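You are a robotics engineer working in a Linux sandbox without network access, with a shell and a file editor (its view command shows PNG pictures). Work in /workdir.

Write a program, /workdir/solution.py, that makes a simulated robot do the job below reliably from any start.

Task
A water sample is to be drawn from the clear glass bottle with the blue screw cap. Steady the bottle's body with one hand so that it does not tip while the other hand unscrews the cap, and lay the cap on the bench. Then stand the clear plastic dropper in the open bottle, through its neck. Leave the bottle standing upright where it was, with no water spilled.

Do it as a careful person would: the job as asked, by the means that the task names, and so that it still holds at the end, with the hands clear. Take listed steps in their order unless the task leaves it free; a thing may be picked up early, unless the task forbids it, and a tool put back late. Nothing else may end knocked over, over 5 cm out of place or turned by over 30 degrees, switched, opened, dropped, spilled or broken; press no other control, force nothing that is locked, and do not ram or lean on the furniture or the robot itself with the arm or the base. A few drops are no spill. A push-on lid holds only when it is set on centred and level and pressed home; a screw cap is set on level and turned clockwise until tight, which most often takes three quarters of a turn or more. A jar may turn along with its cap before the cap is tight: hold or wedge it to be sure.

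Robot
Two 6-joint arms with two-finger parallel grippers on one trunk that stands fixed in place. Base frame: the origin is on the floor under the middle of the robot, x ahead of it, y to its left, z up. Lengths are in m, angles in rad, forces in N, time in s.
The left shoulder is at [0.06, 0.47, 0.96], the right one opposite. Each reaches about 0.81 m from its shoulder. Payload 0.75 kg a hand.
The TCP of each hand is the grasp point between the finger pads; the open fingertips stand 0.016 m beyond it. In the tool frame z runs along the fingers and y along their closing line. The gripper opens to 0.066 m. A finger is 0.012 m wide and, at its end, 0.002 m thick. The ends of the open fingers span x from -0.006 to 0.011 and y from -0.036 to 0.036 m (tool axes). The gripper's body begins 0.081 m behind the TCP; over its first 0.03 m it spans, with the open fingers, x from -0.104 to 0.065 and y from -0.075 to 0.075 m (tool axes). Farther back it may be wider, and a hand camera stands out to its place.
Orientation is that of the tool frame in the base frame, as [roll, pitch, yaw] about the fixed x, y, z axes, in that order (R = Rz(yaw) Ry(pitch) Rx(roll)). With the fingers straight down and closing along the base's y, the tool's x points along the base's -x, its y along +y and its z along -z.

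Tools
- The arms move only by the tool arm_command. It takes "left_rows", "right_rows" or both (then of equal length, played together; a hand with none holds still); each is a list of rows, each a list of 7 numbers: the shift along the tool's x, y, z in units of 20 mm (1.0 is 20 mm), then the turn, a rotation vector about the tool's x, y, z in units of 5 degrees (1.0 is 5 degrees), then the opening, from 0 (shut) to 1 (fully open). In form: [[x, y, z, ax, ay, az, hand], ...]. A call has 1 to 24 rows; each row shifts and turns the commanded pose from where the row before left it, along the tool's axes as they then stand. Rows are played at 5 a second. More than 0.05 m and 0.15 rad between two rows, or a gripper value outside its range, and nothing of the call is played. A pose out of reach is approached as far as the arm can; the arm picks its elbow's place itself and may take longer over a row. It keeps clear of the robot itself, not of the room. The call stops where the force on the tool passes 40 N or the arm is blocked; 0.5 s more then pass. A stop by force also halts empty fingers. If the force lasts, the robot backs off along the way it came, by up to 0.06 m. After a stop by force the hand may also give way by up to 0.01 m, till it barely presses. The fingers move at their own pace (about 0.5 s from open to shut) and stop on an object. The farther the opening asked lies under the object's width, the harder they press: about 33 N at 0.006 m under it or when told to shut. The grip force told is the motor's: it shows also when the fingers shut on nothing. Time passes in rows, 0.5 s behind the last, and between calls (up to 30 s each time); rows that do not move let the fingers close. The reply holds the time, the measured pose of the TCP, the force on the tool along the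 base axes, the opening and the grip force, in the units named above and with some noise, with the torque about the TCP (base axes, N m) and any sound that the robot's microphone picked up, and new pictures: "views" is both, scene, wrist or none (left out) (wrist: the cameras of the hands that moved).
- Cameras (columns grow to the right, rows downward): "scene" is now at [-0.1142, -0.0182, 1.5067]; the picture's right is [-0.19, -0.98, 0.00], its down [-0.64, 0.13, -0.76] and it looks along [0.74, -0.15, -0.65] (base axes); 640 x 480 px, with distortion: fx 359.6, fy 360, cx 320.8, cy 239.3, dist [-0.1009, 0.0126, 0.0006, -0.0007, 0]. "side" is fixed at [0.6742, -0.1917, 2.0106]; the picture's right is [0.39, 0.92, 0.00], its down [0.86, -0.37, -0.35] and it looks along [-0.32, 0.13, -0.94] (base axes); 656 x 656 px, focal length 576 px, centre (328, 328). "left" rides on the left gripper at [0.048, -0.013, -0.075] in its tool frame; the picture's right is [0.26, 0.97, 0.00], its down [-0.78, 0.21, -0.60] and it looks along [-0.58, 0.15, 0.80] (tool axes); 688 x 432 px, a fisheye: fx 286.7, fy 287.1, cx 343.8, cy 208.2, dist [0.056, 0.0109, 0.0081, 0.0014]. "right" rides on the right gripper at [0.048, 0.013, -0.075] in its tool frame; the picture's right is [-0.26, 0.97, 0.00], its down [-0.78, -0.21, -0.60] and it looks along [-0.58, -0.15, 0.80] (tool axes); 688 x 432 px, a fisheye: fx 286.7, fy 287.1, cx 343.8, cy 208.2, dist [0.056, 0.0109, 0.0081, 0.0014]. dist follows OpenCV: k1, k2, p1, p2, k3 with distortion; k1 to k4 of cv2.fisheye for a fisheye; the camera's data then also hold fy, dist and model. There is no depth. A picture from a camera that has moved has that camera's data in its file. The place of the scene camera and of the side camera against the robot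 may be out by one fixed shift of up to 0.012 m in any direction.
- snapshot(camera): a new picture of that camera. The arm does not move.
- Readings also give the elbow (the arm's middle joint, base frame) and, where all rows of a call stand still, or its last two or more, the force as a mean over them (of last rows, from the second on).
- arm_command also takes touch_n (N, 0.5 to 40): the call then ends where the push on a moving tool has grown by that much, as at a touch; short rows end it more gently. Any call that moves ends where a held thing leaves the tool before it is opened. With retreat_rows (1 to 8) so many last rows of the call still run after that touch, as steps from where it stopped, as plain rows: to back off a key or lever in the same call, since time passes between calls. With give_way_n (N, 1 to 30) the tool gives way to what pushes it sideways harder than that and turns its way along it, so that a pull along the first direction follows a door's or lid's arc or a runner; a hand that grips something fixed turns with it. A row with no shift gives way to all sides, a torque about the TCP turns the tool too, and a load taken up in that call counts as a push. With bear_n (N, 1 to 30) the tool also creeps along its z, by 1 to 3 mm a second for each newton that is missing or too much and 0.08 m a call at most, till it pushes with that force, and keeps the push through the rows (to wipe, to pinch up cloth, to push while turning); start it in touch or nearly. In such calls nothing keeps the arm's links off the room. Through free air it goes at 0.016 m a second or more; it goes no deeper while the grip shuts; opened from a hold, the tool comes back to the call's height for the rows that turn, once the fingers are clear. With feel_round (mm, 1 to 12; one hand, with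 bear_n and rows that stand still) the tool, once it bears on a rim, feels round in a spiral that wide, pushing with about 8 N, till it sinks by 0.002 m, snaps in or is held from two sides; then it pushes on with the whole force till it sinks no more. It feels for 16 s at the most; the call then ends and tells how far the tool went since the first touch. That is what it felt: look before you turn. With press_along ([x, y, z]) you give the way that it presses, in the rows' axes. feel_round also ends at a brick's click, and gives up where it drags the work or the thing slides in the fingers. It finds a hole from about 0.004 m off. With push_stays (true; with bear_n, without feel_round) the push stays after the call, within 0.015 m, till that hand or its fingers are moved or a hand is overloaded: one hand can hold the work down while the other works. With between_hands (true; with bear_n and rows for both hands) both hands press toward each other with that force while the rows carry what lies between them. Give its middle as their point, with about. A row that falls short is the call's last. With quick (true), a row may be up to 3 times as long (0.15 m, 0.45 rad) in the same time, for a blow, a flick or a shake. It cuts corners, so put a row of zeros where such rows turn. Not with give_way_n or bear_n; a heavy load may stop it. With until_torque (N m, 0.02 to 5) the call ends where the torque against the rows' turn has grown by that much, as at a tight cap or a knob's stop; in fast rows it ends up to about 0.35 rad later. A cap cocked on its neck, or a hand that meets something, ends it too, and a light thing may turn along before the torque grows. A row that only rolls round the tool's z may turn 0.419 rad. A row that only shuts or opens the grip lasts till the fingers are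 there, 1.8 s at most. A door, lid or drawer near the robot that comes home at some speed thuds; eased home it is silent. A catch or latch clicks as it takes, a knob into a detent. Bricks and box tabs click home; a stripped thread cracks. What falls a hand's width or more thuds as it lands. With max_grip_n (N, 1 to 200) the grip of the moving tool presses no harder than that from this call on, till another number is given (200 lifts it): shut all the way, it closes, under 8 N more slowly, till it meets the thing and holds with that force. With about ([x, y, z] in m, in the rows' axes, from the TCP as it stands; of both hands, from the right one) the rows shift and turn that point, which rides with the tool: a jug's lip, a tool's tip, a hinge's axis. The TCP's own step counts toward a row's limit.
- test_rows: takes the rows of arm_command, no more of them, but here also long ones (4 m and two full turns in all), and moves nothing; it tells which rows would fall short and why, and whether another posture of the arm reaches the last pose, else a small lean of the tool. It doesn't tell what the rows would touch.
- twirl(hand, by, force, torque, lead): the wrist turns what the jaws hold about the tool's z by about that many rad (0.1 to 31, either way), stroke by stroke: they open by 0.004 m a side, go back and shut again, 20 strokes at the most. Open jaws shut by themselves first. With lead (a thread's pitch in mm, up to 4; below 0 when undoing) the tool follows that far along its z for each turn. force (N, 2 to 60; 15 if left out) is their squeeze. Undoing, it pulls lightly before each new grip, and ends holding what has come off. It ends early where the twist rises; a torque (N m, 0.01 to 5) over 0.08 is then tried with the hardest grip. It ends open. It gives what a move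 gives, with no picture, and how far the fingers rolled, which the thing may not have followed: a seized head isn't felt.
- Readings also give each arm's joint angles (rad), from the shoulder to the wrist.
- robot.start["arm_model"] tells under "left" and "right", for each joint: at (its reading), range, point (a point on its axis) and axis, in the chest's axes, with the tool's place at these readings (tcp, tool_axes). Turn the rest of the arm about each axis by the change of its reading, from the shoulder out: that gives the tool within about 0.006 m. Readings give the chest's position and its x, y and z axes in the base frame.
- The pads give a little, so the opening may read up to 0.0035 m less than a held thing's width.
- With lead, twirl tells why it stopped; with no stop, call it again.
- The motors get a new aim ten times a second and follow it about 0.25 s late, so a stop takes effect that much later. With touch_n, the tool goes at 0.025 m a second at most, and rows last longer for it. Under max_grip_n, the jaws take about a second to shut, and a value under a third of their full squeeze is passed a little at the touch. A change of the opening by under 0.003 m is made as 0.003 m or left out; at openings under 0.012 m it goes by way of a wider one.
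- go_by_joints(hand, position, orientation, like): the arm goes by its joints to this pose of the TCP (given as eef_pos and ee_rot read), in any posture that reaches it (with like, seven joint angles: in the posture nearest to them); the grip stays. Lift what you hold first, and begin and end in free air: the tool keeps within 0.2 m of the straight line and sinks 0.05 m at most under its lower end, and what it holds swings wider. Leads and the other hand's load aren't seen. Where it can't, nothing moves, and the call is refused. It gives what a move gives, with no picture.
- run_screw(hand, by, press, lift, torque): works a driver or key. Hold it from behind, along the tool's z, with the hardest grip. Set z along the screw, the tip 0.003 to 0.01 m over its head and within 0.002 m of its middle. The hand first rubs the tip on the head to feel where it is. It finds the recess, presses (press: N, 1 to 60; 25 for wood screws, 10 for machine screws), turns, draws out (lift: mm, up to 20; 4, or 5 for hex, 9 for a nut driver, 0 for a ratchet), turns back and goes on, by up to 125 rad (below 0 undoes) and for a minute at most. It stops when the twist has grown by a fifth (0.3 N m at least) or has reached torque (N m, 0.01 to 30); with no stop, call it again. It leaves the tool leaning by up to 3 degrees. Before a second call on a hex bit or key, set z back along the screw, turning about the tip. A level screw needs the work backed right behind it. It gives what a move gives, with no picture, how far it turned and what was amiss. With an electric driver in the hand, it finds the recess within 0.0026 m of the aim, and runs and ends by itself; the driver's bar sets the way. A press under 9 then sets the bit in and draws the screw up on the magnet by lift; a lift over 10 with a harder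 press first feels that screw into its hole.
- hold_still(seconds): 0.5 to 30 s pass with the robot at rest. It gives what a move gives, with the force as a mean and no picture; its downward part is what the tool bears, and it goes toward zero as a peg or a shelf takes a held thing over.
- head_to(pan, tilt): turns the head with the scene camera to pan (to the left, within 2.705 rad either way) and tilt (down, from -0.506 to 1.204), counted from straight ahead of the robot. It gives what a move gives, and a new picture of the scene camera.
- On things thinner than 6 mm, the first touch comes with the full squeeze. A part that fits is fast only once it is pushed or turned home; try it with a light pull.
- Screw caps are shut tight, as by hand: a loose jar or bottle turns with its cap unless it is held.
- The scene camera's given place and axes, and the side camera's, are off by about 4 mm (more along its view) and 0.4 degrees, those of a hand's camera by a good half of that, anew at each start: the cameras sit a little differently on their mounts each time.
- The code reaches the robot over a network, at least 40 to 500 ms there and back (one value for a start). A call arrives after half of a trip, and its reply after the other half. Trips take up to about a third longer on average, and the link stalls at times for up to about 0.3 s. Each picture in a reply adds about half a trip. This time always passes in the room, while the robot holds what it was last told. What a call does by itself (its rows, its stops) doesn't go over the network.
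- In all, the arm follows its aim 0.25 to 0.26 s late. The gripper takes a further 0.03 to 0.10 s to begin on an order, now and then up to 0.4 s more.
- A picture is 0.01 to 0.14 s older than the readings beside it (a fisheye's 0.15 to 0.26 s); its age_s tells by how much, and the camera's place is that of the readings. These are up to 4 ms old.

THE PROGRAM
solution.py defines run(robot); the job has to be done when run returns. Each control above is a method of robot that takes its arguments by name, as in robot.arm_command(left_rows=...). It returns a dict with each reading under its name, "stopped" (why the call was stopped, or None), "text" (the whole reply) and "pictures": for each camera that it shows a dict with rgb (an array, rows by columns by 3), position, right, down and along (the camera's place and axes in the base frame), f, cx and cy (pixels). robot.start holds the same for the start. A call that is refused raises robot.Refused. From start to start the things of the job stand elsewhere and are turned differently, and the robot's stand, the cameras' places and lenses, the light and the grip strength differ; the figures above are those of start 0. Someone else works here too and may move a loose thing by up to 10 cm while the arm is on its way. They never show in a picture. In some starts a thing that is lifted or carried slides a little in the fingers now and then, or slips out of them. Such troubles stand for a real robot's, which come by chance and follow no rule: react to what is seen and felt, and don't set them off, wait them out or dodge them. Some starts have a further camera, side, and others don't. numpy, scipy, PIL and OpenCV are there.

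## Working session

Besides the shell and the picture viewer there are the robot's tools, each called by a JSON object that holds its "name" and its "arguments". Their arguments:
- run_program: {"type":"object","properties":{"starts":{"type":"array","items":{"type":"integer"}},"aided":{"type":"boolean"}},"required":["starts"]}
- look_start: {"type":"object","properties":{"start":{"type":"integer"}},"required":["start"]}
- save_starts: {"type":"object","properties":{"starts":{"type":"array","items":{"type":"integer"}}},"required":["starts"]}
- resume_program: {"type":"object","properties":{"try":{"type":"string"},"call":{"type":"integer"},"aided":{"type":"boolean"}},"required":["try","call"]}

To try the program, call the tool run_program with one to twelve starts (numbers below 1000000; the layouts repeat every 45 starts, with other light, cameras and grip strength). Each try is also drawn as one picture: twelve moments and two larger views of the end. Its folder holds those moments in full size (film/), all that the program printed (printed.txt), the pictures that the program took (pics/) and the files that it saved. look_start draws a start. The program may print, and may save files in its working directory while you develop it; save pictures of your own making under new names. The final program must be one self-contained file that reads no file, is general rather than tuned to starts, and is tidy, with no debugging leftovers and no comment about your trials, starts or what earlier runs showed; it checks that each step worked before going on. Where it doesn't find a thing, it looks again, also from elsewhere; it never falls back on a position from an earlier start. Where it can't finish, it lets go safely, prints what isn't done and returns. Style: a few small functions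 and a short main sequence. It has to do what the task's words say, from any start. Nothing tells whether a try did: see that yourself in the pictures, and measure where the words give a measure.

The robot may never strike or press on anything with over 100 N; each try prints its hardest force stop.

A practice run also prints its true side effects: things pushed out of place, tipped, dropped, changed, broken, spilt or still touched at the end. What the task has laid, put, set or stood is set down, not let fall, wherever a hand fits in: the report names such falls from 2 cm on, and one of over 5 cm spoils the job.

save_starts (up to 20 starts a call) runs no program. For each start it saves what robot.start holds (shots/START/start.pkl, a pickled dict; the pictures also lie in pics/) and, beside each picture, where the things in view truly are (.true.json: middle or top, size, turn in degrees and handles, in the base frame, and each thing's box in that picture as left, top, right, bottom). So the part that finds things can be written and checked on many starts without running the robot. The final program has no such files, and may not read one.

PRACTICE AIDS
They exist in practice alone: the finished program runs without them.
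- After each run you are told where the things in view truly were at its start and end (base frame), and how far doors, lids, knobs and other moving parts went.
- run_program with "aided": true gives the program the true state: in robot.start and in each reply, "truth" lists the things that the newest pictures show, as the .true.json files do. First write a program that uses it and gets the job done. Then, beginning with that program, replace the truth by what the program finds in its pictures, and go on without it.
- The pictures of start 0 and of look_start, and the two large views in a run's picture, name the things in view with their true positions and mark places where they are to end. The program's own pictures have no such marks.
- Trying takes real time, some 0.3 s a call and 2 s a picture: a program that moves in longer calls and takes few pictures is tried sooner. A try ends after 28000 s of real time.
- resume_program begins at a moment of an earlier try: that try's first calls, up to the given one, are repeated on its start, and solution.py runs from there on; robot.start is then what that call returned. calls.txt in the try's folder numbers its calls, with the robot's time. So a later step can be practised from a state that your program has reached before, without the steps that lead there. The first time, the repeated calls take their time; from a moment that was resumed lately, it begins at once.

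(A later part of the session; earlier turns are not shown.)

View /workdir/v/a.jpg

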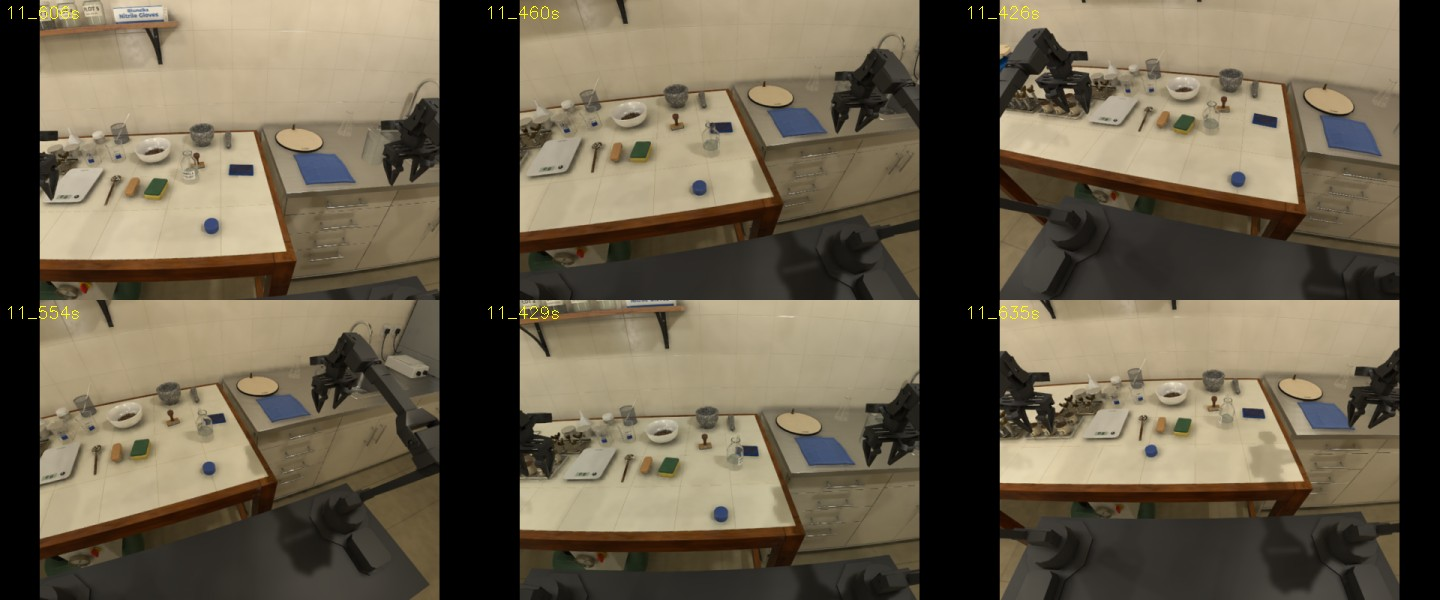

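```bash
cd /workdir; for d in runs/034_* runs/035_*; do cmp -s solution.py $d/solution.py || echo "differs: $d"; done; echo checked; for k in "bottle slid" "slipped out" "not in the hand" "not where it was seen" "Not done"; do echo "$k: $(grep -l "$k" runs/03[45]_*/printed.txt | wc -l)"; done; tail -12 solution.py
```

```text
checked
bottle slid: 5
slipped out: 2
not in the hand: 4
not where it was seen: 5
Not done: 0


def run(robot):
    job = Job(robot)
    steps = [("unscrew the cap", job.open_bottle),
             ("lay the cap on the bench", job.lay_cap),
             ("stand the bottle back", lambda: job.stand_bottle(job.station)),
             ("stand the dropper in the bottle", job.stand_dropper),
             ("leave the bottle where it was", lambda: job.stand_bottle(job.home))]
    undone = [name for name, step in steps if not job.attempt(step)]
    if undone:
        print("Not done:", "; ".join(undone))
```

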